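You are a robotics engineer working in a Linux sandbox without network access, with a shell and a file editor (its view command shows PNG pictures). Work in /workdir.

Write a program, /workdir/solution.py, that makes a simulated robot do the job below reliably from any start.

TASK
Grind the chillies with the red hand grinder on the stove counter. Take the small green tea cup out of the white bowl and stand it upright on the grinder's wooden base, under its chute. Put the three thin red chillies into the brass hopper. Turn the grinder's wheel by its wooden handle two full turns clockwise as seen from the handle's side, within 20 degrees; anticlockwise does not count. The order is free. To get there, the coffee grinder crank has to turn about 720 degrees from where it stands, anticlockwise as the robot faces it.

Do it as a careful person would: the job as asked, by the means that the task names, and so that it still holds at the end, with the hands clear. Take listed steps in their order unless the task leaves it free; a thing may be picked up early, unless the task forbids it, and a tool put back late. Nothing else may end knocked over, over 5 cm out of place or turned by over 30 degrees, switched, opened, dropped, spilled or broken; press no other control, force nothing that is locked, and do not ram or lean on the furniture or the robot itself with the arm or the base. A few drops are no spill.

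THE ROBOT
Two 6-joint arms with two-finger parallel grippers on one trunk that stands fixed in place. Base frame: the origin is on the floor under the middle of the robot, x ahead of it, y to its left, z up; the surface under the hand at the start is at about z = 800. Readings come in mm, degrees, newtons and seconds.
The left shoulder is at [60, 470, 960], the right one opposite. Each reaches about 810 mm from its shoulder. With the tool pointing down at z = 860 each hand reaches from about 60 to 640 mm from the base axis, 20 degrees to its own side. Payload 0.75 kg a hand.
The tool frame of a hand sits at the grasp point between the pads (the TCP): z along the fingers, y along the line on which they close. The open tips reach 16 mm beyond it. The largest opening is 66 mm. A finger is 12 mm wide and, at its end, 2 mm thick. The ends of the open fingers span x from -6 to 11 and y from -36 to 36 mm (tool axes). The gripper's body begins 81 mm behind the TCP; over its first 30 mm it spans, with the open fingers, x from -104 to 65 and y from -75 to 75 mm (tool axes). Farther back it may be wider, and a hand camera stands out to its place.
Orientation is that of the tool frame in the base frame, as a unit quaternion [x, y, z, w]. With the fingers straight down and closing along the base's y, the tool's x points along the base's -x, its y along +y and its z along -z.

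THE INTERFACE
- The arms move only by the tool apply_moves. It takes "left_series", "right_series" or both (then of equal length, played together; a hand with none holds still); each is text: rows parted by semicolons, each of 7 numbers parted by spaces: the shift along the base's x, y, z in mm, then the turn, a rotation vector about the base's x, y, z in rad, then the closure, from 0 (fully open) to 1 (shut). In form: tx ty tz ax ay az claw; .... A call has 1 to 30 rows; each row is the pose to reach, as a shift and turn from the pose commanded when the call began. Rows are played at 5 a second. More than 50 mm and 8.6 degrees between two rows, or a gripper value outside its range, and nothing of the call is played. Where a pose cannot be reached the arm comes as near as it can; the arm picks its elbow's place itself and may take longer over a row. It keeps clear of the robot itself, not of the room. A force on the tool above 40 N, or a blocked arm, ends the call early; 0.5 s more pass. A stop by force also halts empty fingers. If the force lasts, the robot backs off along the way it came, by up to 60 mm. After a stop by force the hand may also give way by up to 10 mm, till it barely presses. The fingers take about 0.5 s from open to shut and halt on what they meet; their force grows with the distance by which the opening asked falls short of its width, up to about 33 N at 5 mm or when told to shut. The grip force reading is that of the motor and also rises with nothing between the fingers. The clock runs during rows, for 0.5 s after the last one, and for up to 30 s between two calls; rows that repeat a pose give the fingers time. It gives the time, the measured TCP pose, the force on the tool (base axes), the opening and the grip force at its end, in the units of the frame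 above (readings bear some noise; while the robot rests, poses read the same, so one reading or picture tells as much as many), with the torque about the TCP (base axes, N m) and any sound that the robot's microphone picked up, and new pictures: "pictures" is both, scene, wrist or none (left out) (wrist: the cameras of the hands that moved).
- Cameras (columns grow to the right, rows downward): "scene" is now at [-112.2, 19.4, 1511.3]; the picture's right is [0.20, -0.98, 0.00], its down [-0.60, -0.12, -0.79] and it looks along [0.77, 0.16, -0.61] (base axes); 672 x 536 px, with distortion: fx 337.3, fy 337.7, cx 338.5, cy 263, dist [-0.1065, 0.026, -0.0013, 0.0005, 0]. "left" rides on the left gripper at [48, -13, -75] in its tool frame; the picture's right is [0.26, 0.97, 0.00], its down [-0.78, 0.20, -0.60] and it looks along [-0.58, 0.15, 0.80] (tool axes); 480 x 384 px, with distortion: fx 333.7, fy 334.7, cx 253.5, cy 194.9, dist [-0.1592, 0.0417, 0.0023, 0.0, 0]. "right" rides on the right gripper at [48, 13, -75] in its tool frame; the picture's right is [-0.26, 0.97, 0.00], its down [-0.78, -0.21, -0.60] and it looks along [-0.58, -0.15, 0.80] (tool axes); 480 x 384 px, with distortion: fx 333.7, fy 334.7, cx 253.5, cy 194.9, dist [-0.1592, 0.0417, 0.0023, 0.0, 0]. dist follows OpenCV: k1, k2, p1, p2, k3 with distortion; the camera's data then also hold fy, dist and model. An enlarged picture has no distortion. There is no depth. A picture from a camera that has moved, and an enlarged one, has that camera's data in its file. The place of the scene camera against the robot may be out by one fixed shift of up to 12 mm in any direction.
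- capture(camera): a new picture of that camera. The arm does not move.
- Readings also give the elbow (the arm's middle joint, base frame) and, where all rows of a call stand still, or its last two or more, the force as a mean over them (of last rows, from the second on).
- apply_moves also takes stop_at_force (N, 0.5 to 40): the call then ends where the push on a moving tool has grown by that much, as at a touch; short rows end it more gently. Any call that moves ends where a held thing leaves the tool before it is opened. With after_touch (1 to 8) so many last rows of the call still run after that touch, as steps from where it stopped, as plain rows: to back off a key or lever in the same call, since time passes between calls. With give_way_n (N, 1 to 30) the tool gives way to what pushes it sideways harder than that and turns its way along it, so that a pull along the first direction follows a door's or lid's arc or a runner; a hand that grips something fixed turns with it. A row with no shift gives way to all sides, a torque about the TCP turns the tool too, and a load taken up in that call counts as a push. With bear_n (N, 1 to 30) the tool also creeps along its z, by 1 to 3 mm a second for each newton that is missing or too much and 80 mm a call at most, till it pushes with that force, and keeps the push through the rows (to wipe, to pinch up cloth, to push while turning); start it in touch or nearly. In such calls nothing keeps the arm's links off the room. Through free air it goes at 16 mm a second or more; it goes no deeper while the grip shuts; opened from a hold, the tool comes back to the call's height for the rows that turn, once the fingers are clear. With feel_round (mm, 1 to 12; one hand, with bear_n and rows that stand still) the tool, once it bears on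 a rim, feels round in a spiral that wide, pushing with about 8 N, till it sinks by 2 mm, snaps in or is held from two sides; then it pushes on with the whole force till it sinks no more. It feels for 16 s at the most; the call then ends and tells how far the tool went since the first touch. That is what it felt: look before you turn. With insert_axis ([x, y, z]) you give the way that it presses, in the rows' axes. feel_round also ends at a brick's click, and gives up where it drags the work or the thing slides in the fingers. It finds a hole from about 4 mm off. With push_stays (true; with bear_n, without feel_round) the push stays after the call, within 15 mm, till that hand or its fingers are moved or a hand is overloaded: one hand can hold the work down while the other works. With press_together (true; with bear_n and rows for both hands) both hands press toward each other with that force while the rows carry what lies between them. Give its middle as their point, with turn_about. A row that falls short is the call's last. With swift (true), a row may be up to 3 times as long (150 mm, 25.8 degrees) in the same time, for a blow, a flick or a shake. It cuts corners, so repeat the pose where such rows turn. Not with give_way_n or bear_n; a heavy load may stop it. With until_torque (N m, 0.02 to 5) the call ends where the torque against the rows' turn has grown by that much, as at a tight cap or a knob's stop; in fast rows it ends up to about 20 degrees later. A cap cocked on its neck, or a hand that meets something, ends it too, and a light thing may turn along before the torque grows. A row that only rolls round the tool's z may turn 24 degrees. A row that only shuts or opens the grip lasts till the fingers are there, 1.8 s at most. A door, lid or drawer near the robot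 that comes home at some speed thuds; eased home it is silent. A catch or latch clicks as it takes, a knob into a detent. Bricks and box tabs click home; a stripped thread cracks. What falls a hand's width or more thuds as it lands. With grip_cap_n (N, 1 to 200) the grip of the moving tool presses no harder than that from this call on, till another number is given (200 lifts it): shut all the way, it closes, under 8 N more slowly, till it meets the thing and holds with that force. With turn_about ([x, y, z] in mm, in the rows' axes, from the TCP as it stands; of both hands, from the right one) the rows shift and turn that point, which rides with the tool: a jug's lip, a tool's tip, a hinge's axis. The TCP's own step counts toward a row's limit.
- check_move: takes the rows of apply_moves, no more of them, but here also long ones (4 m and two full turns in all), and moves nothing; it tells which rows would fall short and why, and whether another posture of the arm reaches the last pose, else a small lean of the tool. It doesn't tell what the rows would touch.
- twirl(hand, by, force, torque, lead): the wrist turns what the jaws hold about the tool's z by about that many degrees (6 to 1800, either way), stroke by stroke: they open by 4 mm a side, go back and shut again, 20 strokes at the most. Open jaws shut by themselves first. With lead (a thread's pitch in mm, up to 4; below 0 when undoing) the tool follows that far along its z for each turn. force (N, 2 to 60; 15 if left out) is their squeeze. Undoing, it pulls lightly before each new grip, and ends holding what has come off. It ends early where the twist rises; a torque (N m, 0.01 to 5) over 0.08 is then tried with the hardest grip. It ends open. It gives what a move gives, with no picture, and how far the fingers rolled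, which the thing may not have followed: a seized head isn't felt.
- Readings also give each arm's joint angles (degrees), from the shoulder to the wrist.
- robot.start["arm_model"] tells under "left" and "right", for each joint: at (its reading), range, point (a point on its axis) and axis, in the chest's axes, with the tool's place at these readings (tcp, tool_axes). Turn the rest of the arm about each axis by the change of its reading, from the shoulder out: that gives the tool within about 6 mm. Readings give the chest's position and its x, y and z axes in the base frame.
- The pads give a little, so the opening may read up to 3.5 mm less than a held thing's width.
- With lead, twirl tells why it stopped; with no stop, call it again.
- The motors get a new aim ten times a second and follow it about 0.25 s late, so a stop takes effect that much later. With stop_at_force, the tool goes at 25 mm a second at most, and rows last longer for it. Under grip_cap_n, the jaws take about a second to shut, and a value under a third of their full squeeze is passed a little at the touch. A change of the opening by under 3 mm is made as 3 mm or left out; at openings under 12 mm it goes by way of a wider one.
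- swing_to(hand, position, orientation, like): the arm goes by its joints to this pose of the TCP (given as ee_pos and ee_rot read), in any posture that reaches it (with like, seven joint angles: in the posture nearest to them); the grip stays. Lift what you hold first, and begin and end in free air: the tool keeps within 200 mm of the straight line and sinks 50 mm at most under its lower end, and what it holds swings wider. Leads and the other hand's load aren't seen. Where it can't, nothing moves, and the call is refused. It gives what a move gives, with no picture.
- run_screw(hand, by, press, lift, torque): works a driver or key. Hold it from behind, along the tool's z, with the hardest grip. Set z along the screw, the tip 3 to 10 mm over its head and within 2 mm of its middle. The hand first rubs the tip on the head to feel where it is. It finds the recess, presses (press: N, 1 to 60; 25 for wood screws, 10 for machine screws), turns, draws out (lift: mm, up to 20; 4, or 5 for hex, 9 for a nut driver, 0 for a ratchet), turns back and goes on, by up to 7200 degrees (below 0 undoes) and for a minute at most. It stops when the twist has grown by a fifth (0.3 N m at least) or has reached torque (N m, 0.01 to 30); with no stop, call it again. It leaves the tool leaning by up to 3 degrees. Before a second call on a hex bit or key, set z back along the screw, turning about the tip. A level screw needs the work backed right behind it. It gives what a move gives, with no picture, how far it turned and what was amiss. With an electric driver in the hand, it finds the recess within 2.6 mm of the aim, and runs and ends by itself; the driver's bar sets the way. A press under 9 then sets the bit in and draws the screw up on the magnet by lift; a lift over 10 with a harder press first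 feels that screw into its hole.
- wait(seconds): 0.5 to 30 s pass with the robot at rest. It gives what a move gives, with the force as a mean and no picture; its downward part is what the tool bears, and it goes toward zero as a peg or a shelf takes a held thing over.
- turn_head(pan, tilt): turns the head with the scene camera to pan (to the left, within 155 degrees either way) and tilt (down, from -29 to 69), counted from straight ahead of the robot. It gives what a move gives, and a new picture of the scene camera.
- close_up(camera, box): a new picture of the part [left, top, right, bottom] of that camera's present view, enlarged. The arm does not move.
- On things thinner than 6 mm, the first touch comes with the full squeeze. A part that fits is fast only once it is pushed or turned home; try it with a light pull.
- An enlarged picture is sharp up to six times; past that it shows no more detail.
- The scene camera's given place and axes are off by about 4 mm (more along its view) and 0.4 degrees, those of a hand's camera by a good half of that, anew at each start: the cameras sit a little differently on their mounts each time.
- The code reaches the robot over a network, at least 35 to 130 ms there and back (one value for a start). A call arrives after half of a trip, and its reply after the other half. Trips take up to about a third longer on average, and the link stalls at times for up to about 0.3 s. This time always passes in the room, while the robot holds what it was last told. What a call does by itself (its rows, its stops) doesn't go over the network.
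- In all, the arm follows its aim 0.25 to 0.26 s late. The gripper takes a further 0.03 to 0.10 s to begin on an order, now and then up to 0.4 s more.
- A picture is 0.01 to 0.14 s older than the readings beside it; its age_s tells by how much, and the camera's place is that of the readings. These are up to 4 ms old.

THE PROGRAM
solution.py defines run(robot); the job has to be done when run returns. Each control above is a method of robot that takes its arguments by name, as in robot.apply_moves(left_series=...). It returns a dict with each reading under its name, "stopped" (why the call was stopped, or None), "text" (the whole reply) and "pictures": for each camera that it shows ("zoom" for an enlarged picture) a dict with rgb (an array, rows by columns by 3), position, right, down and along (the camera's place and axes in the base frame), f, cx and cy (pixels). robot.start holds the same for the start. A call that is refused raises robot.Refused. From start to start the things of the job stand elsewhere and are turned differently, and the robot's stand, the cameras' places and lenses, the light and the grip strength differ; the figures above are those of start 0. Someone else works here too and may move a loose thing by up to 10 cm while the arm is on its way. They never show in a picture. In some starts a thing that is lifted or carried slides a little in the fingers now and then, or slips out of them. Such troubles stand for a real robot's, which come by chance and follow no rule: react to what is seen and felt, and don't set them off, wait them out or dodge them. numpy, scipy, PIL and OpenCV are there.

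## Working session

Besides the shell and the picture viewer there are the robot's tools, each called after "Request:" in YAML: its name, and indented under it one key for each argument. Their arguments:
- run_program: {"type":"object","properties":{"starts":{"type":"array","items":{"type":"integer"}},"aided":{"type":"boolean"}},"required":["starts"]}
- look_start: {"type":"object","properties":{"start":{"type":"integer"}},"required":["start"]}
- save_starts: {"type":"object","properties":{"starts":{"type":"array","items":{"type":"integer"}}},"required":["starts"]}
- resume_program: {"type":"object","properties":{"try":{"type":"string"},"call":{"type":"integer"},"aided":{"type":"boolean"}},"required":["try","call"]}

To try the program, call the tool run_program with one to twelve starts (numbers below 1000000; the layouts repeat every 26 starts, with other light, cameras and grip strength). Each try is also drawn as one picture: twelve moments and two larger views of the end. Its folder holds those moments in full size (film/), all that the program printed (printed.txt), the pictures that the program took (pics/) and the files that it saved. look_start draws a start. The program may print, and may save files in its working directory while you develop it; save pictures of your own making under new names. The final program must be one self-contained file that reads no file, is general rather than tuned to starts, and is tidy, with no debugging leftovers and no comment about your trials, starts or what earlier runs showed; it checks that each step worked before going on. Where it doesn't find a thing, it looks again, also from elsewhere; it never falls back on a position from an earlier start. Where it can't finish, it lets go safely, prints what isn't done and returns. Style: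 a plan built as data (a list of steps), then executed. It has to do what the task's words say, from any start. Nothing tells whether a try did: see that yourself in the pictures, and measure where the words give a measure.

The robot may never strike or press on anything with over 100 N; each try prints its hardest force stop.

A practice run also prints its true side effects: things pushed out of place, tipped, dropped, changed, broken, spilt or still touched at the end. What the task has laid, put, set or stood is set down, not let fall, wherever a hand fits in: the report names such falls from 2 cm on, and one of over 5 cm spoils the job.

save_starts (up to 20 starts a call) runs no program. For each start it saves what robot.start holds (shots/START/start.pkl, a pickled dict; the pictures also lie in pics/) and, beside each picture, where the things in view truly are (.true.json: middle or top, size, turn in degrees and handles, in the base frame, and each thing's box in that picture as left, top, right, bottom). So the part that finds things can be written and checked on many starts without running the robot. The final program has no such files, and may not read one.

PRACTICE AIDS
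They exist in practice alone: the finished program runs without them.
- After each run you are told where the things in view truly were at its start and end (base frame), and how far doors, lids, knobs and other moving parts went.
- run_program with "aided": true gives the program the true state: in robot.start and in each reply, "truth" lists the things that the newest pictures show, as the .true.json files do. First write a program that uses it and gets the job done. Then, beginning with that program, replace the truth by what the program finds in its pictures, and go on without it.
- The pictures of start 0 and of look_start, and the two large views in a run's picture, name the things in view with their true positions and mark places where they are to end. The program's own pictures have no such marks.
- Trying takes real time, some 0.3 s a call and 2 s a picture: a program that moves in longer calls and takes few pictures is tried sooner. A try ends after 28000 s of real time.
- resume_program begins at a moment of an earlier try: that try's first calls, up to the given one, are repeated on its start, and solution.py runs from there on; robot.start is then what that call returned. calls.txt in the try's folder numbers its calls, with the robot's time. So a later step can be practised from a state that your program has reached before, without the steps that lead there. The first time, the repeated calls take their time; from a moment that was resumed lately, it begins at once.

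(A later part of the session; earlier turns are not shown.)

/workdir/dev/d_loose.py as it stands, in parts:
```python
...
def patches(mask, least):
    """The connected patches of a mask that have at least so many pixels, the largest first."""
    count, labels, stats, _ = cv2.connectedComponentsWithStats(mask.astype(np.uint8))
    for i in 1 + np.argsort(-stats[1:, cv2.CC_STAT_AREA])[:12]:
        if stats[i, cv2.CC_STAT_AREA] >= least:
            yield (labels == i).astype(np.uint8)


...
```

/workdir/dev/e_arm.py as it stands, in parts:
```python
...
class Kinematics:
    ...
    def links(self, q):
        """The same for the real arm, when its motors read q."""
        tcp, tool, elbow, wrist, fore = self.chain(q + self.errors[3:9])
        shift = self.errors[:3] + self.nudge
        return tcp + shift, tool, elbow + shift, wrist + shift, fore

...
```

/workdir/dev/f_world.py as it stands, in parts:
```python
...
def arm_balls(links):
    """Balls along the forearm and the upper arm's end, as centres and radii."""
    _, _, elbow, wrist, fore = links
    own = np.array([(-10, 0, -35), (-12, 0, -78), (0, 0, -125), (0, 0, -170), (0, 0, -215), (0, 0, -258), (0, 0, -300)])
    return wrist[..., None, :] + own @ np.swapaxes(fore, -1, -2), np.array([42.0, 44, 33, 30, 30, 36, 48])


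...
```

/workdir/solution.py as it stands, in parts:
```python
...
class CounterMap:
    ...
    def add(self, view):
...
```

```bash
cd /workdir && sed -n 1720,2150p solution.py
```

```text
        grasp = copy.copy(self)
        grasp.onward, grasp.cost = onward, self.cost + cost
        return grasp


# -- the cup

HEADINGS = np.arange(0, 360, 10)


def cup_load(cup, tcp, tool):
    """Balls that cover a cup between the fingers, in tool axes."""
    hoops = cup.foot + np.vstack([ring(UP * 36, 21, 8), ring(UP * 9, 13, 6)]) @ cup.axes.T
    return np.c_[(hoops - tcp) @ tool, np.full(len(hoops), 9.0)]


def cup_poses(world, arm, cup, tilt, roll, height, heading):
    """Rates ways that bring the tips of the open fingers to both sides of a cup's rim.

    The places lead in from afar, then up until the cup is free, then a little aside."""
    tools = cup.axes @ pointing(heading, tilt, roll)
    end = cup.foot + np.outer(height, cup.axis) - tools @ np.array([2.5, 0, 7.0])
    above = end + UP * (72.0 if world.bowl and world.bowl.distance(cup.middle) < 45 else 14.0)
    aside = above + 12 * UP + 60 * np.cross(UP, tools[..., 1]) * np.cos(np.radians(roll))[:, None]
    places = np.stack([*(end - back * tools[..., 2] for back in (75, 45, 22, 0)), above, aside], 1)
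    q, cost = rate(world, arm, places, tools, OPENING, -3.0, fingers_may=("cup",), body_may=("cup",))
    return q, cost + travel(q[:, :, 0], arm.q) + (height - 35) / 3, places, tools


def cup_grasp(world, arm, cup, goal, misses):
    """The best grasp by which this arm takes the cup and can leave it as goal is, varied after misses.

    A camera that looks nearly level judges the cup's distance badly."""
    ways = grid([0, 10, 20, *range(28, 66, 3)], (0, 180), (35, 39, 43), HEADINGS)
    q, cost, places, tools = cup_poses(world, arm, cup, *ways)
    later = cup_poses(world, arm, goal, *ways)[1].reshape(2, -1, len(HEADINGS)).min(-1)
    cost = cost + np.repeat(later, len(HEADINGS), axis=1) + whim(misses, len(tools))
    cost += 20 * np.maximum(tools[:, 2] @ arm.lens_axes[2] + 0.35, 0)
    return Grasp(arm, q, cost, places, tools, ways[:3])


def cup_leave(world, arm, way, goal):
    """The best way to leave a cup that is held like this as goal is."""
    q, cost, places, tools = cup_poses(world, arm, goal, *grid(*way, HEADINGS))
    return Grasp(arm, q, cost + 4 * (np.sign(q[:, :, 0, 4]) != np.sign(arm.q[4])), places, tools).then(goal, 0)


def cup_beds(world, count):
    """The cup as it could stand on free spots of the counter."""
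    return [Cup(spot) for spot in spread_out(free_spots(world, 65), count)]


def plan_cup(world, thorough, misses):
    """The grasp that takes the cup to the grinder, or else to a spot from where it can be taken on.

    Out of the bowl, any free spot will do if there is no better one."""
    def best(cup, goal):
        return cheapest(cup_grasp(world, arm, cup, goal, misses) for arm in world.arms)

    options, worst = [best(world.cup, world.cup_goal())], 150 if world.bowl.holds(world.cup.foot) else NEVER
    for number, bed in enumerate(cup_beds(world, 16) if thorough and options[0].cost > 28 else []):
        if number >= 6 and cheapest(options).cost < NEVER / 2:
            break
        take = best(world.cup, bed)
        if take.cost < NEVER / 2:
            options.append(take.then(bed, 4 + min(best(bed, world.cup_goal()).cost, worst)))
    return cheapest(options)


def plan_righting(world, misses):
    """The way to stroke the upper edge of a lying cup's mouth toward its foot, so that it tips upright."""
    cup, tools = world.cup, pointing(*grid(HEADINGS, np.arange(0, 61, 5), np.arange(0, 360, 30)))
    way, edge = turn(2, bearing(cup.axis))[:, 0], cup.top - Cup.RADIUS * cup.axes[:, 0]
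    tips = edge + np.outer([26, 26, -10, -42, -42], way) + np.outer([45, -7, -5, -5, 45], UP)
    places, options = tips - (tools @ TIPS)[:, None], []
    for arm in world.arms:
        q, cost = rate(world, arm, places, tools, 14.0, 0.0, fingers_may=("cup",))
        awkward = 10 * np.maximum(tools[..., 2] @ way, 0) + 6 * np.abs(tools[..., 1] @ way) + whim(misses, len(tools))
        options.append(Grasp(arm, q, cost + awkward + travel(q[:, :, 0], arm.q), places, tools))
    return cheapest(options)


# -- the chillies

TIPS = np.array([2.5, 0.0, 11.0])


def chilli_load(tilt, roll, hold):
    """Balls along a chilli that was taken so, in tool axes."""
    return np.c_[TIPS + np.outer(np.linspace(-26, 26, 5) - hold, pointing(0, tilt, roll)[0]), np.full(5, 4.0)]


def chilli_poses(world, arm, chilli, tilt, roll, hold, lean, skew, width):
    """Rates ways that bring the finger tips down on both sides of a chilli."""
    tools = turn(2, bearing(chilli.way) + skew) @ turn(0, lean) @ pointing(0, tilt, roll)
    tips, floor = hand_balls(arm.hand, width - 6)[0], chilli.middle[2] - Chilli.RADIUS
    end = chilli.middle + np.outer(hold, chilli.way) - tools @ TIPS
    end[:, 2] = floor + 0.5 - (placed(tips, np.zeros(3), tools)[..., 2] - tips[:, 3]).min(-1)
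    places = np.stack([chilli.middle - tools @ np.array([-14.0, 0, 76]), end - 22 * tools[..., 2], end], 1)
    q, cost = rate(world, arm, places + 8 * UP * (floor > COUNTER + 5), tools, width, fingers_may=("counter",))
    for other in world.chillies:
        if other is not chilli:
            cost = cost + np.maximum(6 - other.distance(placed(tips, end, tools)).min(-1), 0)
    return q, cost + travel(q[:, :, 0], arm.q), places, tools


def chilli_grasp(world, arm, chilli, misses, hopper=None):
    """The best way to take a chilli, varied after misses; with a hopper, one that also lets it be laid in low."""
    tilts, rolls, holds, leans = np.arange(-60, 61, 10), (0, 180), (-18, -9, 0), (0, -10, 10, -20, 20)
    later = [hopper.drop(chilli_load(*way)).cost if hopper else 0 for way in zip(*grid(tilts, rolls, holds))]
    tilt, roll, hold, lean = grid(tilts, rolls, holds, leans)
    awkward = np.repeat(later, len(leans)) + (tilt / 45) ** 2 + (lean / 7) ** 2 + np.abs(hold + 15) / 4
    awkward += whim(misses, len(tilt))
    options = []
    for skew, width, extra in ((0, 32, 0), (0, 22, 2), (25, 32, 4), (-25, 32, 4), (45, 42, 8), (-45, 42, 8)):
        if not options or cheapest(options).cost > extra + 3:
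            q, cost, places, tools = chilli_poses(world, arm, chilli, tilt, roll, hold, lean, skew, width)
            options.append(Grasp(arm, q, cost + awkward + extra, places, tools, (tilt, roll, hold, 0 * tilt + width)))
    return cheapest(options)


def chilli_leave(world, arm, way, laid):
    """The way to lay a chilli that is held like this on the counter again."""
    return Grasp(arm, *chilli_poses(world, arm, laid, *grid(*way[:3], 0), 0, 24.0)).then(laid, 0)


def chilli_beds(world, count):
    """Ways in which a chilli could lie on free spots of the counter."""
    return [Chilli(spot + Chilli.RADIUS * UP, turn(2, heading)[:, 0])
            for spot in spread_out(free_spots(world, 60), count) for heading in range(0, 360, 45)]


def plan_chilli(world, thorough, chilli, misses):
    """The grasp that takes this chilli to the hopper, or else to a spot from where it can be taken on."""
    hoppers = [Hopper(world, arm) for arm in world.arms]

    def best(target):
        return cheapest(chilli_grasp(world, hopper.arm, target, misses, hopper) for hopper in hoppers)

    options = [best(chilli)]
    if thorough and options[0].cost > 24:
        take = cheapest(chilli_grasp(world, arm, chilli, misses) for arm in world.arms)
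        for laid in chilli_beds(world, 3) if take.cost + 10 < options[0].cost else []:
            leave = chilli_leave(world, take.arm, take.way, laid)
            if leave.cost < 6:
                options.append(take.then(laid, 8 + leave.cost + best(laid).cost))
    return cheapest(options)


class Hopper:
    """The poses in which an arm's finger tips fit into the hopper."""

    REST, FALL = 217.0, 38.0

    def __init__(self, world, arm):
        self.arm, self.grinder = arm, world.grinder
        heading, tilt, roll, beyond, height = grid(np.arange(0, 360, 20), np.arange(0, 71, 10), np.arange(0, 360, 30),
                                                   (0, 10, 20), np.arange(232, 282, 7))
        tools = pointing(heading, tilt, roll)
        end = self.grinder.world(Grinder.COLUMN) + np.outer(height, UP) + beyond[:, None] * turn(2, heading)[..., 0]
        places = (end - tools @ TIPS)[:, None] + np.array([45.0, 18, 0])[:, None] * (UP - tools[..., 2])[:, None]
        q, cost = rate(world, arm, places, tools, 20.0, 4.0)
        good = (cost < NEVER).any(0) | (np.arange(len(tools)) == 0)
        self.q, self.cost, self.places, self.tools = q[:, good], cost[:, good], places[good], tools[good]

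    def drop(self, load):
        """The best way to lay in a chilli that is held like this."""
        points = self.grinder.local(placed(load, self.places[:, -1], self.tools)) - Grinder.COLUMN
        fall = points[..., 2].mean(1) - self.REST
        fits = (Grinder.SHAPE(points).min(1) > 3) & (norm(points[..., :2]).max(1) < 48) & (fall < self.FALL)
        fits &= points[..., 2].min(1) > self.REST
        cost = self.cost + (np.maximum(fall - 10, 0) / 7) ** 2 + NEVER * ~fits + travel(self.q[:, :, 0], self.arm.q)
        return Grasp(self.arm, self.q, cost, self.places, self.tools)


# -- the wheel and the grinder

class Strokes:
    """The cheapest run of strokes that turns the crank to an angle, out of all the ways to hold its handle."""

    STEP, OPENING, BACK = 10, 48.0, 45.0

    def __init__(self, world, goal):
        self.grinder = world.grinder
        self.skew, self.side, self.along, self.offset = grid(np.arange(-30, 91, 15), (0, 180), (100, 112),
                                                             np.arange(0, 360, 15))
        ways, angles = np.arange(len(self.skew))[:, None], self.grinder.angle + np.arange(0, 360, self.STEP)
        tcp, tools = self.pose(ways, angles)
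        tcp, tools = tcp.reshape(-1, 1, 3), tools.reshape(-1, 3, 3)
        shape, tables = (2, len(ways), len(angles)), []
        allowed = dict(fingers_may=("handle",), body_may=("handle",))
        for arm in world.arms:
            q, hold = rate(world, arm, tcp, tools, 24.0, **allowed)
            good, end = (hold < NEVER).any(0), np.full(hold.shape, NEVER)
            places = tcp[good] - np.array([self.BACK, 20, 0])[:, None] * tools[good, None, :, 2]
            end[:, good] = rate(world, arm, places, tools[good], self.OPENING, **allowed)[1]
            tables.append((q.reshape(shape + (6,)), hold.reshape(shape), end.reshape(shape)))
        q, hold, end = (np.array(table) for table in zip(*tables))
        self.cost, run = self.chain(q, hold + (3 * np.sin(np.radians(self.offset)) ** 4)[:, None], end, goal)
        self.run = [(world.arms[number], 1 - 2 * flip, *rest) for number, flip, *rest in run]
        self.arms = [arm for arm in world.arms if any(stroke[0] is arm for stroke in self.run)]

    def pose(self, way, angle):
        """The TCP and the tool's axes for a way of holding the handle when the crank is at that angle."""
        grinder = self.grinder
        tool = grinder.axes @ turn(0, 90 - angle + self.offset[way]) @ pointing(180, self.skew[way], self.side[way])
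        return grinder.world(grinder.crank(angle, self.along[way])) - tool @ np.array([2.5, 0, 0]), tool

    def chain(self, q, hold, end, goal):
        """The least cost, and its strokes as (arm's number, bend of the wrist, way, first angle, last angle)."""
        start, shape, count = self.grinder.angle, hold.shape[:3], hold.shape[3]
        length = max(1, int(round((goal - start) / self.STEP)))
        hold, end, q = hold.reshape(-1, count), end.reshape(-1, count), q.reshape(-1, count, 6)
        jump = np.abs(q - np.roll(q, 1, 1)).max(-1) > 30
        best = {0: (0.0, [])}
        for a in range(length):
            worst = hold[:, a % count]
            for b in range(a + 1, min(a + 20, length) + 1) if a in best else []:
                worst = np.maximum(worst, hold[:, b % count] + NEVER * jump[:, b % count])
                cost = best[a][0] + 6 + worst * (1 + (b - a) / 12) + (end[:, a % count] + end[:, b % count]) / 2
                if cost.min() < best.get(b, (NEVER / 3,))[0]:
                    angles = start + a * self.STEP, goal if b == length else start + b * self.STEP
                    best[b] = (cost.min(), best[a][1] + [(*np.unravel_index(cost.argmin(), shape), *angles)])
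        return best.get(length, (NEVER, []))


OVERHANG = 25.0


def plan_drag(world, target, misses=0, new=False):
    """The best way to hold the grinder's column while it is slid to target; a new place must have room itself.

    A stretched arm is avoided, as its own friction would use up the force that the sliding needs."""
    home = world.grinder
    shift, twist = target.world(Grinder.COLUMN) - home.world(Grinder.COLUMN), wrap(target.yaw - home.yaw)
    stages = [home.moved(t * shift, t * twist) for t in np.linspace(0, 1, 5)]
    board = np.array(grid([-1, 0, 1], np.linspace(-1, 1, 5), 1)).T * Grinder.BASE
    outside = np.vstack([board, ring(Grinder.HUB, Grinder.CRANK + 7, 16, 0), ring(Grinder.COLUMN + UP * 271, 58, 8),
                         home.crank(home.angle or 0.0, np.array([96.0, 127.0]))])
    room = [min(world.distance(stage.world(outside), ("grinder", "counter", "cup")).min(),
                world.clutter.depth(stage.world(board)).min() + 14 + OVERHANG,
                *(chilli.distance(stage.world(board)).min() - 12 for chilli in world.chillies)) for stage in stages]
    blocked = NEVER * (min(room) < min(room[0], 14 if new else room[-1], 14) - 2)
    ways = pointing(*grid(np.arange(0, 360, 15), (60, 70, 80, 90), (0, 180)))
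    options = []
    for arm in world.arms:
        rated = []
        for stage in stages:
            tools = stage.axes @ ways
            places = stage.world(Grinder.COLUMN + 88 * UP) + np.array([-75.0, -35, 6])[:, None] * tools[:, None, :, 2]
            rated.append((*rate(world.supposing(stage), arm, places, tools, OPENING), places, tools))
        q, cost, places, tools = zip(*rated)
        cost = np.max(cost, axis=0) + blocked + NEVER * (np.abs(np.diff(q, axis=0)).max((0, 3, 4)) > 45)
        span = norm(np.array(places)[:, :, -1] - HAND * np.array(tools)[..., 2] - arm.shoulder).max(0)
        cost += (np.maximum(span - 440, 0) / 24) ** 2 + whim(misses, len(ways)) + travel(q[0][:, :, 0], arm.q)
        options.append(Grasp(arm, q[0], cost, places[0], tools[0], [span]))
    return cheapest(options).then(target, 0)


def plan_room(world, planner, cost):
    """A place for the grinder where planner finds a plan that is well below this cost, or None."""
    inward = np.r_[world.clutter.inward, 0]
    moves = sorted(np.array(grid((0, 25, 45, 65, 100, 135, 170), (0, -50, 50, -100, 100))).T, key=norm)
    best, cost = None, 0.8 * min(cost, NEVER / 4)
    for back, side in moves[1:]:
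        target = world.grinder.moved(side * np.cross(UP, inward) - back * inward, 0)
        far = np.hypot(back, side)
        total = 0.15 * far + 20 * (far > 48) + 2 * plan_drag(world, target, new=True).cost
        if total < cost - 24:
            total += planner(world.supposing(target), False).cost
            best, cost = (target, total) if total < cost else (best, cost)
    return best


# ---------------------------------------------------------------- the job

class Hold:
    """A thing between an arm's fingers: its grasp, balls that cover it, and the step that leaves it somewhere."""

    def __init__(self, take, load, widths, leave):
        self.arm, self.way, self.onward = take.arm, take.way, take.onward
        self.load, self.widths, self.leave = load, widths, leave
        self.troubles = 0

    @property
    def there(self):
        return self.widths[0] < self.arm.width < self.widths[1]

    @property
    def given_up(self):
        return self.troubles > 2

    def check(self):
        if not self.there:
            raise Trouble("the fingers hold nothing")


class Job:
    """The steps of the job, and the checks that tell whether they have worked."""

    CHILLIES, TURN, MOST_SLIDES = 3, 720.0, 3
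    ASIDE = [(-5, 30, 50, 0, 100, 0), (0, -75, 150, 0, 75, 0)]

    def __init__(self, robot):
        self.arms = [Arm(robot, hand) for hand in HANDS]
        self.scene = Scene(robot, self.arms)
        self.held = self.goal = self.home = self.last_seen = None
        self.fed = self.misses = self.vain_searches = self.slides = 0
        self.slips, self.doubt, self.begun, self.untouched = [], 180, False, False

    @property
    def world(self):
        return self.scene.world

    # -- moving about

    def move(self, arm, q, load=None, steady=False):
        arm.follow(self.world.route(arm, q, arm.width, load, steady), 18.0 if steady else 24.0)

    def withdraw(self, arm, distance):
        arm.go(arm.tcp - distance * arm.tool[:, 2])

    def park(self, but=None):
        for arm in self.arms:
            if arm is not but and np.abs(arm.q - arm.rest).max() > 4:
                self.move(arm, arm.rest)

    def parked(self):
        return all(np.abs(arm.q - arm.rest).max() <= 4 for arm in self.arms)

    def calibrate(self, arm):
        """An arm that is new to the job learns its errors over the bare counter; tells whether it did so now."""
        world, before = self.world, len(arm.looked)
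        spots = free_spots(world, 55)
        order = norm(spots - world.grinder.origin) + 2 * np.abs(norm(spots - arm.shoulder) - 500)
        spots = spread_out(spots[order.argsort()], 7)
        while len(arm.sightings) < 3 and len(arm.looked) < len(spots):
            self.park(but=arm)
            tilts = [(0, 20, 40), (25, 35)][len(arm.looked) % 2]
            cost, q = vantage(world, arm, ring(spots[len(arm.looked)], 40, 6), tilts)
            self.move(arm, q if cost < NEVER / 2 else arm.rest)
            arm.look(self.scene.counter)
        if not arm.sightings:
            raise Trouble(f"the {arm.hand} hand's camera does not find the counter", 4)
        return len(arm.looked) > before

    def look_at(self, spots, tilts=(0, 20, 40), face=UP):
        """A picture of these spots from one of the hands' cameras."""
        while True:
            options = [(*vantage(self.world, arm, spots, tilts, face), arm) for arm in self.arms]
            cost, q, arm = min(options, key=lambda option: option[0] + 2 * (not option[2].sightings))
            if cost > NEVER / 2:
                raise Trouble("no hand can look there")
            if not self.calibrate(arm):
                self.park(but=arm)
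                self.move(arm, q)
                if arm.width < OPENING - 3:
                    arm.grip(OPENING)
                return arm.look(self.scene.counter)

    def prepare(self, planner, limit=np.inf):
        """A plan for arms whose errors are known. If it costs more than limit, the grinder is first slid elsewhere."""
        plan = planner(self.world, True)
        while plan.cost < NEVER / 2 and any([self.calibrate(arm) for arm in plan.arms]):
            plan = planner(self.world, True)
        target = plan.cost > limit and self.slides < self.MOST_SLIDES and plan_room(self.world, planner, plan.cost)
        if target:
            self.home, self.slides = self.home or self.world.grinder, self.slides + 1
            self.drag_grinder(target)
            return self.prepare(planner, NEVER / 2)
        if plan.cost > NEVER / 2:
            raise Trouble("no hand gets there", 3)
        return plan

    def reach(self, arm, q, width):
        """Brings the open hand close to a thing."""
        self.untouched = False
        self.park(but=arm)
        if abs(arm.width - width) > 3:
            arm.grip(width)
        self.move(arm, q)
        self.expect_grinder()

    def expect_grinder(self):
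        """Makes sure that the grinder is still in its place; a loaded hand hides much of it."""
        if self.scene.check_grinder(least=20.0 if self.held else 7.0):
            raise Trouble("the grinder has been moved")

    # -- mishaps

    def recover(self):
        """After a mishap, opens a hand that carries nothing and draws it back."""
        for arm in self.arms:
            try:
                if self.held and self.held.arm is arm:
                    self.held.troubles += 1
                    if self.held.there:
                        continue
                    self.slips.append(arm.tcp)
                    self.held, self.last_seen = None, arm.tcp
                    arm.go(arm.tcp - 25 * arm.tool[:, 2] + 15 * UP)
                if arm.claw == 1:
                    arm.relax()
                    arm.grip(min(OPENING, max(arm.width + 26, 32)))
                if self.surveyed():
                    self.back_off(arm)
            except Trouble as trouble:
                print(f"While drawing back: {trouble}.")

    def back_off(self, arm):
        """Draws a hand that is close to something back along its fingers, if that gives it more room."""
        distances = (0, 45, 80)
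        poses = np.array([arm.nearest(arm.tcp - back * arm.tool[:, 2], arm.tool, arm.q) for back in distances])
        back = distances[np.minimum(self.world.clearance(arm, poses, arm.width), 14).argmax()]
        if back:
            self.withdraw(arm, back)

    def let_go(self):
        """Sets down what a hand still carries: on a free spot, or else on whatever lies beneath it."""
        held = self.held
        try:
            held.troubles = np.inf
            held.leave()
        except Trouble:
            self.recover()
        if self.held:
            arm, self.held = held.arm, None
            path = np.array([arm.nearest(arm.tcp - down * UP, arm.tool, arm.q) for down in range(0, 400, 3)])
            free = self.world.clearance(arm, path, arm.width, load=held.load) > -1
            try:
                arm.follow(path[:max(free.argmin(), 1)], 4.0, stop_at_force=20.0)
```

```bash
cd /workdir && sed -n 2150,2590p solution.py
```

```text
                arm.follow(path[:max(free.argmin(), 1)], 4.0, stop_at_force=20.0)
            except Trouble as trouble:
                print(f"While setting it down: {trouble}.")
            self.recover()

    # -- looking

    def survey(self):
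        """Finds the grinder, moves an arm that hides the counter around it aside, and maps the counter."""
        grinder = self.scene.face_grinder()
        view = self.scene.wide
        pixels = view.project(np.vstack([ring(grinder.origin + z * UP, r, 24)
                                         for z, r in ((0, 130), (0, 250), (0, 330), (160, 90), (270, 60))])[None])
        for arm in self.arms:
            poses = [arm.rest, *np.array(self.ASIDE, float)]
            hides = [view.sample(ball_shadow(view, *body_balls(arm, q)), pixels).mean() for q in poses]
            if min(hides) < hides[0] - 0.06:
                arm.rest = poses[np.argmin(hides)]
                arm.follow([arm.rest])
        self.scene.whole()
        self.scene.survey(grinder)

    def surveyed(self):
        return self.world is not None and self.world.clutter is not None

    def search(self, found, find):
        """Looks over the counter with the scene camera, then with the hands' cameras; tells whether it found something.

        The hands look where the thing was last seen and into the hidden parts, and everywhere once that was in vain."""
        world, scene = self.world, self.scene
        self.park()
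        scene.check_grinder()
        find(scene.tiles())
        x, y = grid(*[np.arange(-480, 481, 16)] * 2)
        spots = world.grinder.origin + np.c_[x, y, 0 * x]
        spots[:, 2] = [world.floor(spot) for spot in spots]
        depth = world.clutter.depth(spots)
        spots = spots[(world.distance(spots + 8 * UP, ("counter", "cup")) > 3) & (depth > 10) & (depth < 400)]
        start = world.grinder.origin if self.last_seen is None else self.last_seen
        spots = spots[scene.out_of_sight(scene.wide, spots) | (norm((spots - start)[:, :2]) < 60)
                      | (self.vain_searches > 0)]
        for _ in range(8):
            if found() or not len(spots):
                break
            near = np.array([norm(spots - spot) < 70 for spot in spots])
            group = near[(near.sum(1) - 0.15 * norm((spots - start)[:, :2])).argmax()]
            try:
                view = self.look_at(spots[group][::1 + group.sum() // 16])
                find([view])
                group |= ~scene.out_of_sight(view, spots) & (norm(spots - view.position) < 420)
            except Trouble:
                self.recover()
            spots = spots[~group]
        self.vain_searches = 0 if found() else self.vain_searches + 1
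        return bool(found())

    def look_over(self):
        """Looks whether the grinder and the cup are where they should be, and whether a chilli is left over."""
        world, scene = self.world, self.scene
        self.park()
        scene.check_grinder()
        views, stood = scene.tiles(), self.cup_stands()
        scene.find_chillies(views)
        if stood and not (scene.find_cup(views) and self.cup_stands()):
            if not scene.find_cup([self.look_at(world.cup_goal().hoops(4))]):
                world.cup, world.cup_fell = None, True
        self.untouched = True

    def looked_over(self):
        return self.untouched

    # -- the cup

    def find_cup(self):
        if not self.search(self.cup_found, self.scene.find_cup):
            raise Trouble("the cup is nowhere to be seen", 4)

    def cup_found(self):
        return self.world.cup is not None

    def stand_cup(self):
        if self.held is None:
            self.take_cup()
        if self.held:
            self.leave_cup()

    def take_cup(self):
        world, scene = self.world, self.scene
        if not self.cup_found():
            return self.find_cup()
        if not world.cup.upright:
            scene.find_cup([self.look_at(world.cup.hoops(4))])
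        if world.cup.lying:
            return self.right_cup()
        take = self.prepare(lambda supposed, thorough: plan_cup(supposed, thorough, self.misses), NEVER / 2)
        arm, planned = take.arm, world.cup
        self.last_seen, self.misses = planned.foot, self.misses + 1
        self.reach(arm, take.q[0], OPENING)
        for place in take.places[2:4]:
            view = arm.look(scene.counter)
            if not scene.find_cup([view]) and not scene.glimpse_cup(view):
                world.cup = None
                raise Trouble("the cup is no longer there")
            shift = world.cup.top - planned.top
            if norm(shift) > 20 or world.cup.axis @ planned.axis < 0.97:
                raise Trouble("the cup has been moved")
            arm.go(place + shift, take.tool, 6.0, within=1.0)
        cup, world.cup, world.cup_fell = world.cup, None, True
        if not 50 < arm.grip(0, 18) < 63:
            arm.grip(OPENING)
            self.withdraw(arm, 60)
            raise Trouble("the fingers did not close on the cup")
        self.held = Hold(take, cup_load(cup, arm.tcp, arm.tool), (48, 63), self.leave_cup)
        arm.go(take.places[4] + shift, take.tool, 8.0)
        self.held.check()
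        self.misses = 0

    def right_cup(self):
        """Tips a cup that has fallen on its side back on its foot."""
        world = self.world
        stroke = self.prepare(lambda supposed, _: plan_righting(supposed, self.misses))
        self.reach(stroke.arm, stroke.q[0], 14.0)
        self.last_seen, self.misses, world.cup = world.cup.middle, self.misses + 1, None
        stroke.arm.look(self.scene.counter)
        stroke.arm.go(stroke.places[1], stroke.tool, 6.0, within=2.0)
        for place in stroke.places[2:]:
            stroke.arm.go(place, stroke.tool, 4.0)

    def leave_cup(self):
        """Stands the cup in the hand under the chute, or on the counter if it has to be taken again from there."""
        world, held = self.world, self.held
        arm, goals = held.arm, [held.onward or world.cup_goal()]
        if held.given_up:
            goals += cup_beds(world, 10)
        leave = cheapest(cup_leave(world, arm, held.way, goal) for goal in goals)
        if leave.cost > NEVER / 2:
            raise Trouble("the hand cannot stand the cup there")
        self.move(arm, leave.q[5], held.load, steady=True)
        held.check()
        self.expect_grinder()
        arm.look(self.scene.counter)
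        arm.go(leave.places[4], leave.tool, 8.0, within=2.0)
        arm.go(leave.places[3] - 2 * UP, leave.tool, 2.5)
        self.held, self.last_seen = None, leave.onward.foot
        world.cup, world.cup_fell = leave.onward, False
        arm.grip(OPENING)
        arm.go(leave.places[0], leave.tool, 6.0)
        if not self.scene.find_cup([arm.look(self.scene.counter)]):
            world.cup, world.cup_fell = None, True

    def cup_stands(self):
        cup = self.world.cup
        return cup is not None and cup.upright and norm(cup.foot - self.world.cup_goal().foot) < 13

    # -- the chillies

    def feed_chilli(self):
        if self.held is None:
            self.take_chilli() if self.world.chillies else self.find_chilli()
        if self.held:
            self.leave_chilli()

    def find_chilli(self):
        """Searches for a chilli. One that slipped right above the hopper and lies nowhere around has fallen into it."""
        world = self.world
        if self.search(lambda: world.chillies, self.scene.find_chillies):
            return
        column = world.grinder.world(Grinder.COLUMN)
        others = [place for place in self.slips if norm((place - column)[:2]) > 110 or place[2] < COUNTER + 230]
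        if len(others) == len(self.slips):
            raise Trouble("no more chillies are to be seen", 7)
        self.fed, self.slips = self.fed + len(self.slips) - len(others), others

    def next_chilli(self):
        """The chilli to take next; one that was seen only in part is looked at first."""
        world = self.world
        chilli = min(world.chillies, key=lambda c: (c.put_off, not c.whole, -world.grinder.distance(c.middle)))
        chilli.put_off += 1
        if chilli.whole:
            return chilli
        world.chillies.remove(chilli)
        self.scene.find_chillies([self.look_at(ring(chilli.middle, 35, 8))])
        near = [c for c in world.chillies if norm(c.middle - chilli.middle) < 45]
        if not near:
            raise Trouble("what looked like a chilli is none")
        near[0].put_off = chilli.put_off
        return near[0]

    def take_chilli(self):
        world, scene = self.world, self.scene
        planned, misses = self.next_chilli(), self.misses
        take = self.prepare(lambda supposed, thorough: plan_chilli(supposed, thorough, planned, misses),
                            NEVER / 2 if planned.put_off > 1 else np.inf)
        arm, (tilt, roll, hold, width) = take.arm, take.way
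        self.last_seen, self.misses = planned.middle, misses + 1
        self.reach(arm, take.q[0], OPENING if world.clearance(arm, take.q[0], OPENING) > 12 else width)
        shift = self.find_again(planned, arm.look(scene.counter), either_way=misses > 0)
        arm.grip(width)
        arm.go(take.places[1] + shift, take.tool, 10.0, within=2.5)
        self.touch_down(arm, take.places[2] + shift, take.tool, misses)
        sink = (width - 17) / 2 * abs(take.tool[2, 1])
        if sink > 1:
            arm.grip(17)
            self.touch_down(arm, take.places[2] + shift - sink * UP, take.tool, misses)
        if not 2.5 < arm.grip(0, 10) < 14:
            raise Trouble("the fingers did not close on the chilli")
        world.chillies.remove(planned)
        self.held = Hold(take, chilli_load(tilt, roll, hold), (2.5, 14), self.leave_chilli)
        arm.go(arm.tcp - 40 * take.tool[:, 2] + 8 * UP, take.tool, 8.0)
        self.held.check()
        self.misses = 0

    def find_again(self, chilli, view, either_way):
        """How far from its expected place a chilli lies in a view from close by."""
        for seen in sorted(self.scene.chillies_in(view, pieces=True), key=lambda c: norm(c.middle - chilli.middle))[:1]:
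            shift, facing = seen.middle - chilli.middle, seen.way @ chilli.way
            if not seen.whole and norm(shift) < 30:
                shift = shift - chilli.way * (shift @ chilli.way)
            if norm(shift) < 18 and (abs(facing) if either_way or not seen.whole else facing) > 0.96:
                return shift
        self.world.chillies.remove(chilli)
        self.scene.find_chillies([view])
        raise Trouble("the chilli does not lie as expected")

    @staticmethod
    def touch_down(arm, place, tool, misses):
        """Brings the finger tips to the counter, where they are to stay without pressing; deeper after misses."""
        depths = (2, 4.5, 7)[:1 + misses]
        arm.go(place - UP, tool, 4.0)
        for depth in depths:
            if arm.force[2] < 13:
                arm.settle(place - depth * UP, tool, 2.5, tries=1)
        arm.go(np.r_[place[:2], max(arm.tcp[2], place[2] - depths[-1]) + 0.7], tool, 1.0)

    def leave_chilli(self):
        held = self.held
        if held.given_up:
            self.lay_chilli(chilli_beds(self.world, 5))
        elif held.onward:
            self.lay_chilli([held.onward])
        else:
            self.drop_chilli()

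    def lay_chilli(self, beds):
        """Lays the chilli in the hand on the counter, to be taken again from there."""
        held = self.held
        arm, ways = held.arm, [chilli_leave(self.world, held.arm, held.way, bed) for bed in beds]
        if not ways or cheapest(ways).cost > NEVER / 2:
            raise Trouble("the hand cannot lay the chilli down")
        leave = cheapest(ways)
        self.move(arm, leave.q[0], held.load)
        held.check()
        arm.look(self.scene.counter)
        arm.go(leave.places[-1] + 2 * UP, leave.tool, 6.0)
        self.held = None
        self.world.chillies.append(leave.onward)
        arm.grip(26)
        arm.go(leave.places[0], leave.tool)

    def drop_chilli(self):
        """Lays the chilli in the hand into the hopper."""
        held = self.held
        arm, drop = held.arm, Hopper(self.world, held.arm).drop(held.load)
        if drop.cost > NEVER / 2:
            raise Trouble("the hopper is out of reach")
        self.move(arm, drop.q[0], held.load)
        held.check()
        self.expect_grinder()
        arm.look(self.scene.counter)
        arm.go(drop.places[1], drop.tool, 8.0, within=2.5)
        held.check()
        try:
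            arm.go(drop.places[2], drop.tool, 5.0, within=3.0, tries=1)
        except Trouble:
            fall = placed(held.load, arm.tcp, arm.tool)[:, 2].mean() - COUNTER - Hopper.REST
            if norm(arm.tcp - drop.places[2]) > 40 or (held.there and fall > Hopper.FALL):
                raise
        self.held, self.fed = None, self.fed + 1
        arm.grip(20)
        arm.go(drop.places[0], drop.tool, 8.0)

    def chillies_fed(self):
        return self.fed >= self.CHILLIES and not any(chilli.whole for chilli in self.world.chillies)

    # -- the wheel

    def read_wheel(self):
        """Measures the wheel's angle, near the one that it should have; tells whether that worked.

        If it may be anywhere, the scene camera has already failed and only the hands' cameras are asked."""
        grinder, lost = self.world.grinder, self.doubt >= 180
        around = np.arange(0, 360, 45) if lost else grinder.angle + np.arange(-40, 41, 20)
        spots = grinder.world(grinder.crank(around, Grinder.GRIP))
        for tilts in [None, (50, 65, 80), (0, 20, 40), (40, 60, 80)][lost:]:
            view = (self.look_at(spots, tilts, 3 * grinder.axes[:, 0]) if tilts
                    else self.scene.zoom(grinder.world(Grinder.HUB), 170))
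            angle = crank_angle(view, arm_shadow(view, self.arms), grinder, self.doubt)
            if angle is not None:
                grinder.angle, self.doubt = angle, 30
                return True
        return False

    def find_handle(self):
        if self.world.grinder.angle is None and not self.read_wheel():
            raise Trouble("the wheel's handle is not to be seen")
        self.goal, self.doubt = self.world.grinder.angle + self.TURN, 30

    def handle_found(self):
        return self.goal is not None

    def turn_wheel(self):
        """Turns the wheel on to its goal. A handle that is far from where it was first seen was seen wrongly then."""
        if not self.handle_found():
            self.find_handle()
        self.scene.check_grinder()
        self.read_wheel()
        if not self.begun and abs(self.world.grinder.angle + self.TURN - self.goal) > 45:
            self.find_handle()
        if self.wheel_turned():
            return
        strokes = self.prepare(lambda supposed, _: Strokes(supposed, self.goal), 125)
        for stroke in strokes.run:
            self.stroke(strokes, *stroke)
        self.park()
        self.read_wheel()

    def stroke(self, strokes, arm, flip, way, first, last):
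        """Takes the handle at one angle, leads it to another and lets go."""
        angles = np.linspace(first, last, 2 + int(abs(last - first) / 4))
        tcps, tools = strokes.pose(way, angles)
        path = arm.solve(tcps, tools, flip)[0]
        self.reach(arm, arm.solve(tcps[0] - Strokes.BACK * tools[0, :, 2], tools[0], flip)[0], Strokes.OPENING)
        self.doubt = 60
        arm.go(tcps[0], tools[0], 8.0, within=1.5)
        if not 17 < arm.grip(0, 12) < 28:
            self.doubt = 180
            raise Trouble("the fingers did not close on the handle")
        self.begun = True
        try:
            for part in np.array_split(path[1:], 1 + len(path) // 18):
                arm.follow(part, 10.0)
                if not 17 < arm.width < 28:
                    raise Trouble("the handle slipped out of the fingers")
        except Trouble:
            last = angles[norm(tcps - arm.tcp).argmin()]
            raise
        finally:
            self.world.grinder.angle = last
        self.doubt = 30
        arm.grip(Strokes.OPENING)
        self.withdraw(arm, Strokes.BACK)

    def wheel_turned(self):
        return self.goal is not None and self.doubt <= 30 and -10 < self.world.grinder.angle - self.goal < 14

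    # -- the grinder's place

    def drag_grinder(self, target):
        """Takes the grinder by its column and slides it along the counter, aiming beyond by what the soft arm lags."""
        drag = self.prepare(lambda supposed, _: plan_drag(supposed, target, self.misses))
        arm, start, self.misses = drag.arm, self.world.grinder, self.misses + 1
        self.reach(arm, drag.q[0], OPENING)
        arm.look(self.scene.counter)
        arm.go(drag.places[-1], drag.tool, 6.0, within=2.0)
        if not 35 < arm.grip(0) < 50:
            raise Trouble("the fingers did not close on the grinder's column")
        tcp, tool = arm.pose(arm.q)
        place, turned = target.world(start.local(drag.places[-1])), target.axes @ start.axes.T @ drag.tool
        try:
            arm.go(place, turned, 4.0)
            short = (place - arm.tcp) * (1, 1, 0)
            arm.go(place + short * 35 / max(norm(short), 35), turned, 4.0)
        finally:
            self.world.place_grinder(start.moved(arm.tcp - tcp, wrap(bearing(arm.tool[:, 1]) - bearing(tool[:, 1]))))
            arm.relax()
            arm.grip(OPENING)
            self.withdraw(arm, 80)
        self.misses = 0
        self.park()
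        if not self.scene.check_grinder(anew=True):
            raise Trouble("the grinder is not seen well enough")

    def put_back(self):
        self.drag_grinder(self.home)

    def grinder_back(self):
        home, grinder = self.home, self.world.grinder
        return home is None or (norm(grinder.origin - home.origin) < 30 and abs(wrap(grinder.yaw - home.yaw)) < 20)


# ---------------------------------------------------------------- the plan

# Each step: what it is for, the action, the check that it has worked, and how many tries it may take.
SURVEY = ("survey the counter", Job.survey, Job.surveyed, 3)
FEED = ("put the chillies into the hopper", Job.feed_chilli, Job.chillies_fed, 20)
STAND = ("stand the cup under the chute", Job.stand_cup, Job.cup_stands, 12)
TURN = ("turn the wheel twice", Job.turn_wheel, Job.wheel_turned, 10)
PUT_BACK = ("put the grinder back", Job.put_back, Job.grinder_back, 6)
LOOK_OVER = ("look the work over", Job.look_over, Job.looked_over, 2)
PARK = ("draw the hands back", Job.park, Job.parked, 3)

PLAN = [
    SURVEY,
    ("find the wheel's handle", Job.find_handle, Job.handle_found, 2),
    ("find the cup", Job.find_cup, Job.cup_found, 6),
    FEED,
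    STAND,
    LOOK_OVER,
    FEED,
    STAND,
    TURN,
    PUT_BACK,
    LOOK_OVER,
    STAND,
    PARK,
]


def carry_out(job, name, action, check, tries):
    """Repeats a step's action until its check holds or its tries are used up; a fit that breaks down costs a try."""
    while tries > 0 and not (job.held is None and check(job)):
        try:
            action(job)
            tries -= 1
        except (Trouble, ValueError, cv2.error) as trouble:
            print(f"While trying to {name}: {trouble}.")
            tries -= getattr(trouble, "weight", 1)
            job.recover()
    if job.held:
        job.let_go()


def run(robot):
    job = Job(robot)
    for step in PLAN:
        carry_out(job, *step)
        if not job.surveyed():
            print("Not done: the grinder was not found, so nothing was touched.")
            return
    for name, _, check, _ in (FEED, STAND, TURN, PUT_BACK, PARK):
        print(("Done: " if check(job) else "Not done: ") + name + ".")
```

View /workdir/start0/pics/000_scene.png

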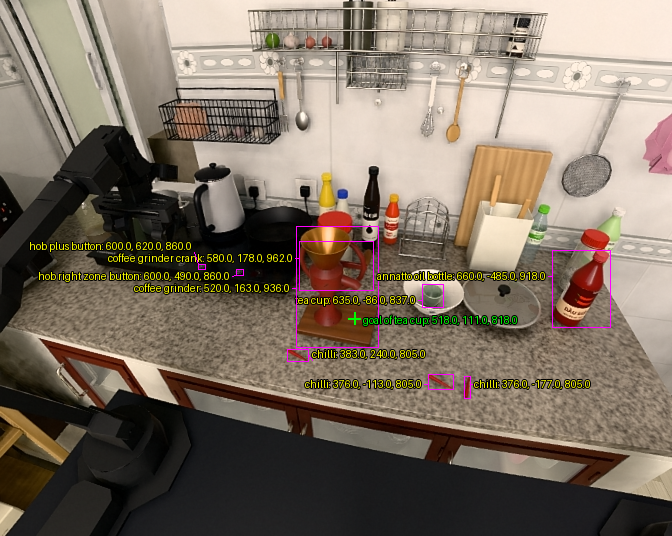

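```bash
cd /workdir && cat > unused.py <<'E'
import ast,re,collections
s=open('solution.py').read(); t=ast.parse(s)
names=collections.Counter(re.findall(r'[A-Za-z_][A-Za-z_0-9]*',s))
defs=set()
for n in ast.walk(t):
    if isinstance(n,(ast.FunctionDef,ast.ClassDef)): defs.add(n.name)
    if isinstance(n,ast.Name) and isinstance(n.ctx,ast.Store): defs.add(n.id)
    if isinstance(n,ast.Attribute) and isinstance(n.ctx,ast.Store): defs.add(n.attr)
    if isinstance(n,ast.alias): defs.add(n.asname or n.name)
print('once:',[d for d in defs if names[d]<2])
# unused locals / args
for f in ast.walk(t):
    if isinstance(f,ast.FunctionDef):
        st={n.id for n in ast.walk(f) if isinstance(n,ast.Name) and isinstance(n.ctx,ast.Store)}|{a.arg for a in f.args.args}
        ld={n.id for n in ast.walk(f) if isinstance(n,ast.Name) and isinstance(n.ctx,ast.Load)}
        u=st-ld-{'_','self'}
        if u: print(f.name,f.lineno,u)
ld={n.attr for n in ast.walk(t) if isinstance(n,ast.Attribute) and isinstance(n.ctx,ast.Load)}
print('attrs never read:',{n.attr for n in ast.walk(t) if isinstance(n,ast.Attribute) and isinstance(n.ctx,ast.Store)}-ld)
E
python3 unused.py; ls dev; for f in dev/[a-z]_*.py; do echo "$f: $(head -c 60 $f | head -3 | tr '\n' '|') ... $(tail -c 30 $f | tr '\n' '|')"; done
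```

```text
once: ['__call__']
patches 686 {'count'}
find_chillies 751 {'count'}
arm_balls 1094 {'elbow'}
outline 724 {'check'}
outline 797 {'check'}
attrs never read: {'weight'}
a_head.py
b_view.py
c_things.py
d_loose.py
e_arm.py
explore1.py
explore2.py
explore3.py
explore4.py
explore5.py
explore6.py
f_world.py
g_scene.py
h_plan.py
i_job.py
kin.py
load.py
only_crank.py
x_tip.txt
zdebug.py
dev/a_head.py: """Grinds the chillies: feeds the hopper, stands the cup und ... (centre, float) + radius * p||
dev/b_view.py: |# --------------------------------------------------------- ...  / bend if bend < 0 else 0.0||
dev/c_things.py: |# --------------------------------------------------------- ... ], guess.angle), n[3], share||
dev/d_loose.py: |def crank_angle(view, hidden, grinder, within):|    """The  ...  norm(front)), COUNTER + 245]|
dev/e_arm.py: |# --------------------------------------------------------- ... (self.q)|        return view||
dev/f_world.py: |# --------------------------------------------------------- ... ations[here])|    return path|
dev/g_scene.py: ||# -------------------------------------------------------- ...         world.chillies = kept|
dev/h_plan.py: |# --------------------------------------------------------- ...  (best, cost)|    return best|
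dev/i_job.py: ||# -------------------------------------------------------- ... e "Not done: ") + name + ".")|
```

```bash
cd /workdir && python3 - <<'E'
exec(open('ed.py').read())
import re
p='dev/d_loose.py'; s=open(p).read()
assert s.count("count, labels, stats, _ = cv2.connectedComponentsWithStats")==2
s=s.replace("count, labels, stats, _ = cv2.connectedComponentsWithStats","_, labels, stats, _ = cv2.connectedComponentsWithStats")
open(p,'w').write(s.rstrip('\n')+'\n\n')
p='dev/e_arm.py'; s=open(p).read()
p2=[q for q in ('dev/e_arm.py','dev/f_world.py') if "    _, _, elbow, wrist, fore = links\n" in open(q).read()]
for q in p2:
    s=open(q).read().replace("    _, _, elbow, wrist, fore = links\n","    wrist, fore = links[3:]\n"); open(q,'w').write(s)
p='dev/g_scene.py'; s=open(p).read(); open(p,'w').write(s.rstrip('\n')+'\n\n')
E
cp solution.py sol_before_tidy.py; sh mk.sh final; diff sol_before_tidy.py solution.py; python3 unused.py; python3 - <<'E'
import re
s=open('/workdir/solution.py').read()
print([m.start() for m in re.finditer(r'\n\n\n\n',s)], [s[m.start()-30:m.end()+30] for m in re.finditer(r'[^\n]\n\n?# ------',s)])
E
```

```text
688c688
<     count, labels, stats, _ = cv2.connectedComponentsWithStats(mask.astype(np.uint8))
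---
>     _, labels, stats, _ = cv2.connectedComponentsWithStats(mask.astype(np.uint8))
758c758
<     count, labels, stats, _ = cv2.connectedComponentsWithStats((red & (hidden == 0)).astype(np.uint8))
---
>     _, labels, stats, _ = cv2.connectedComponentsWithStats((red & (hidden == 0)).astype(np.uint8))
820a821
> 
1096c1097
<     _, _, elbow, wrist, fore = links
---
>     wrist, fore = links[3:]
1624a1626
> 
once: ['__call__']
outline 724 {'check'}
outline 797 {'check'}
attrs never read: {'weight'}
[] []
```

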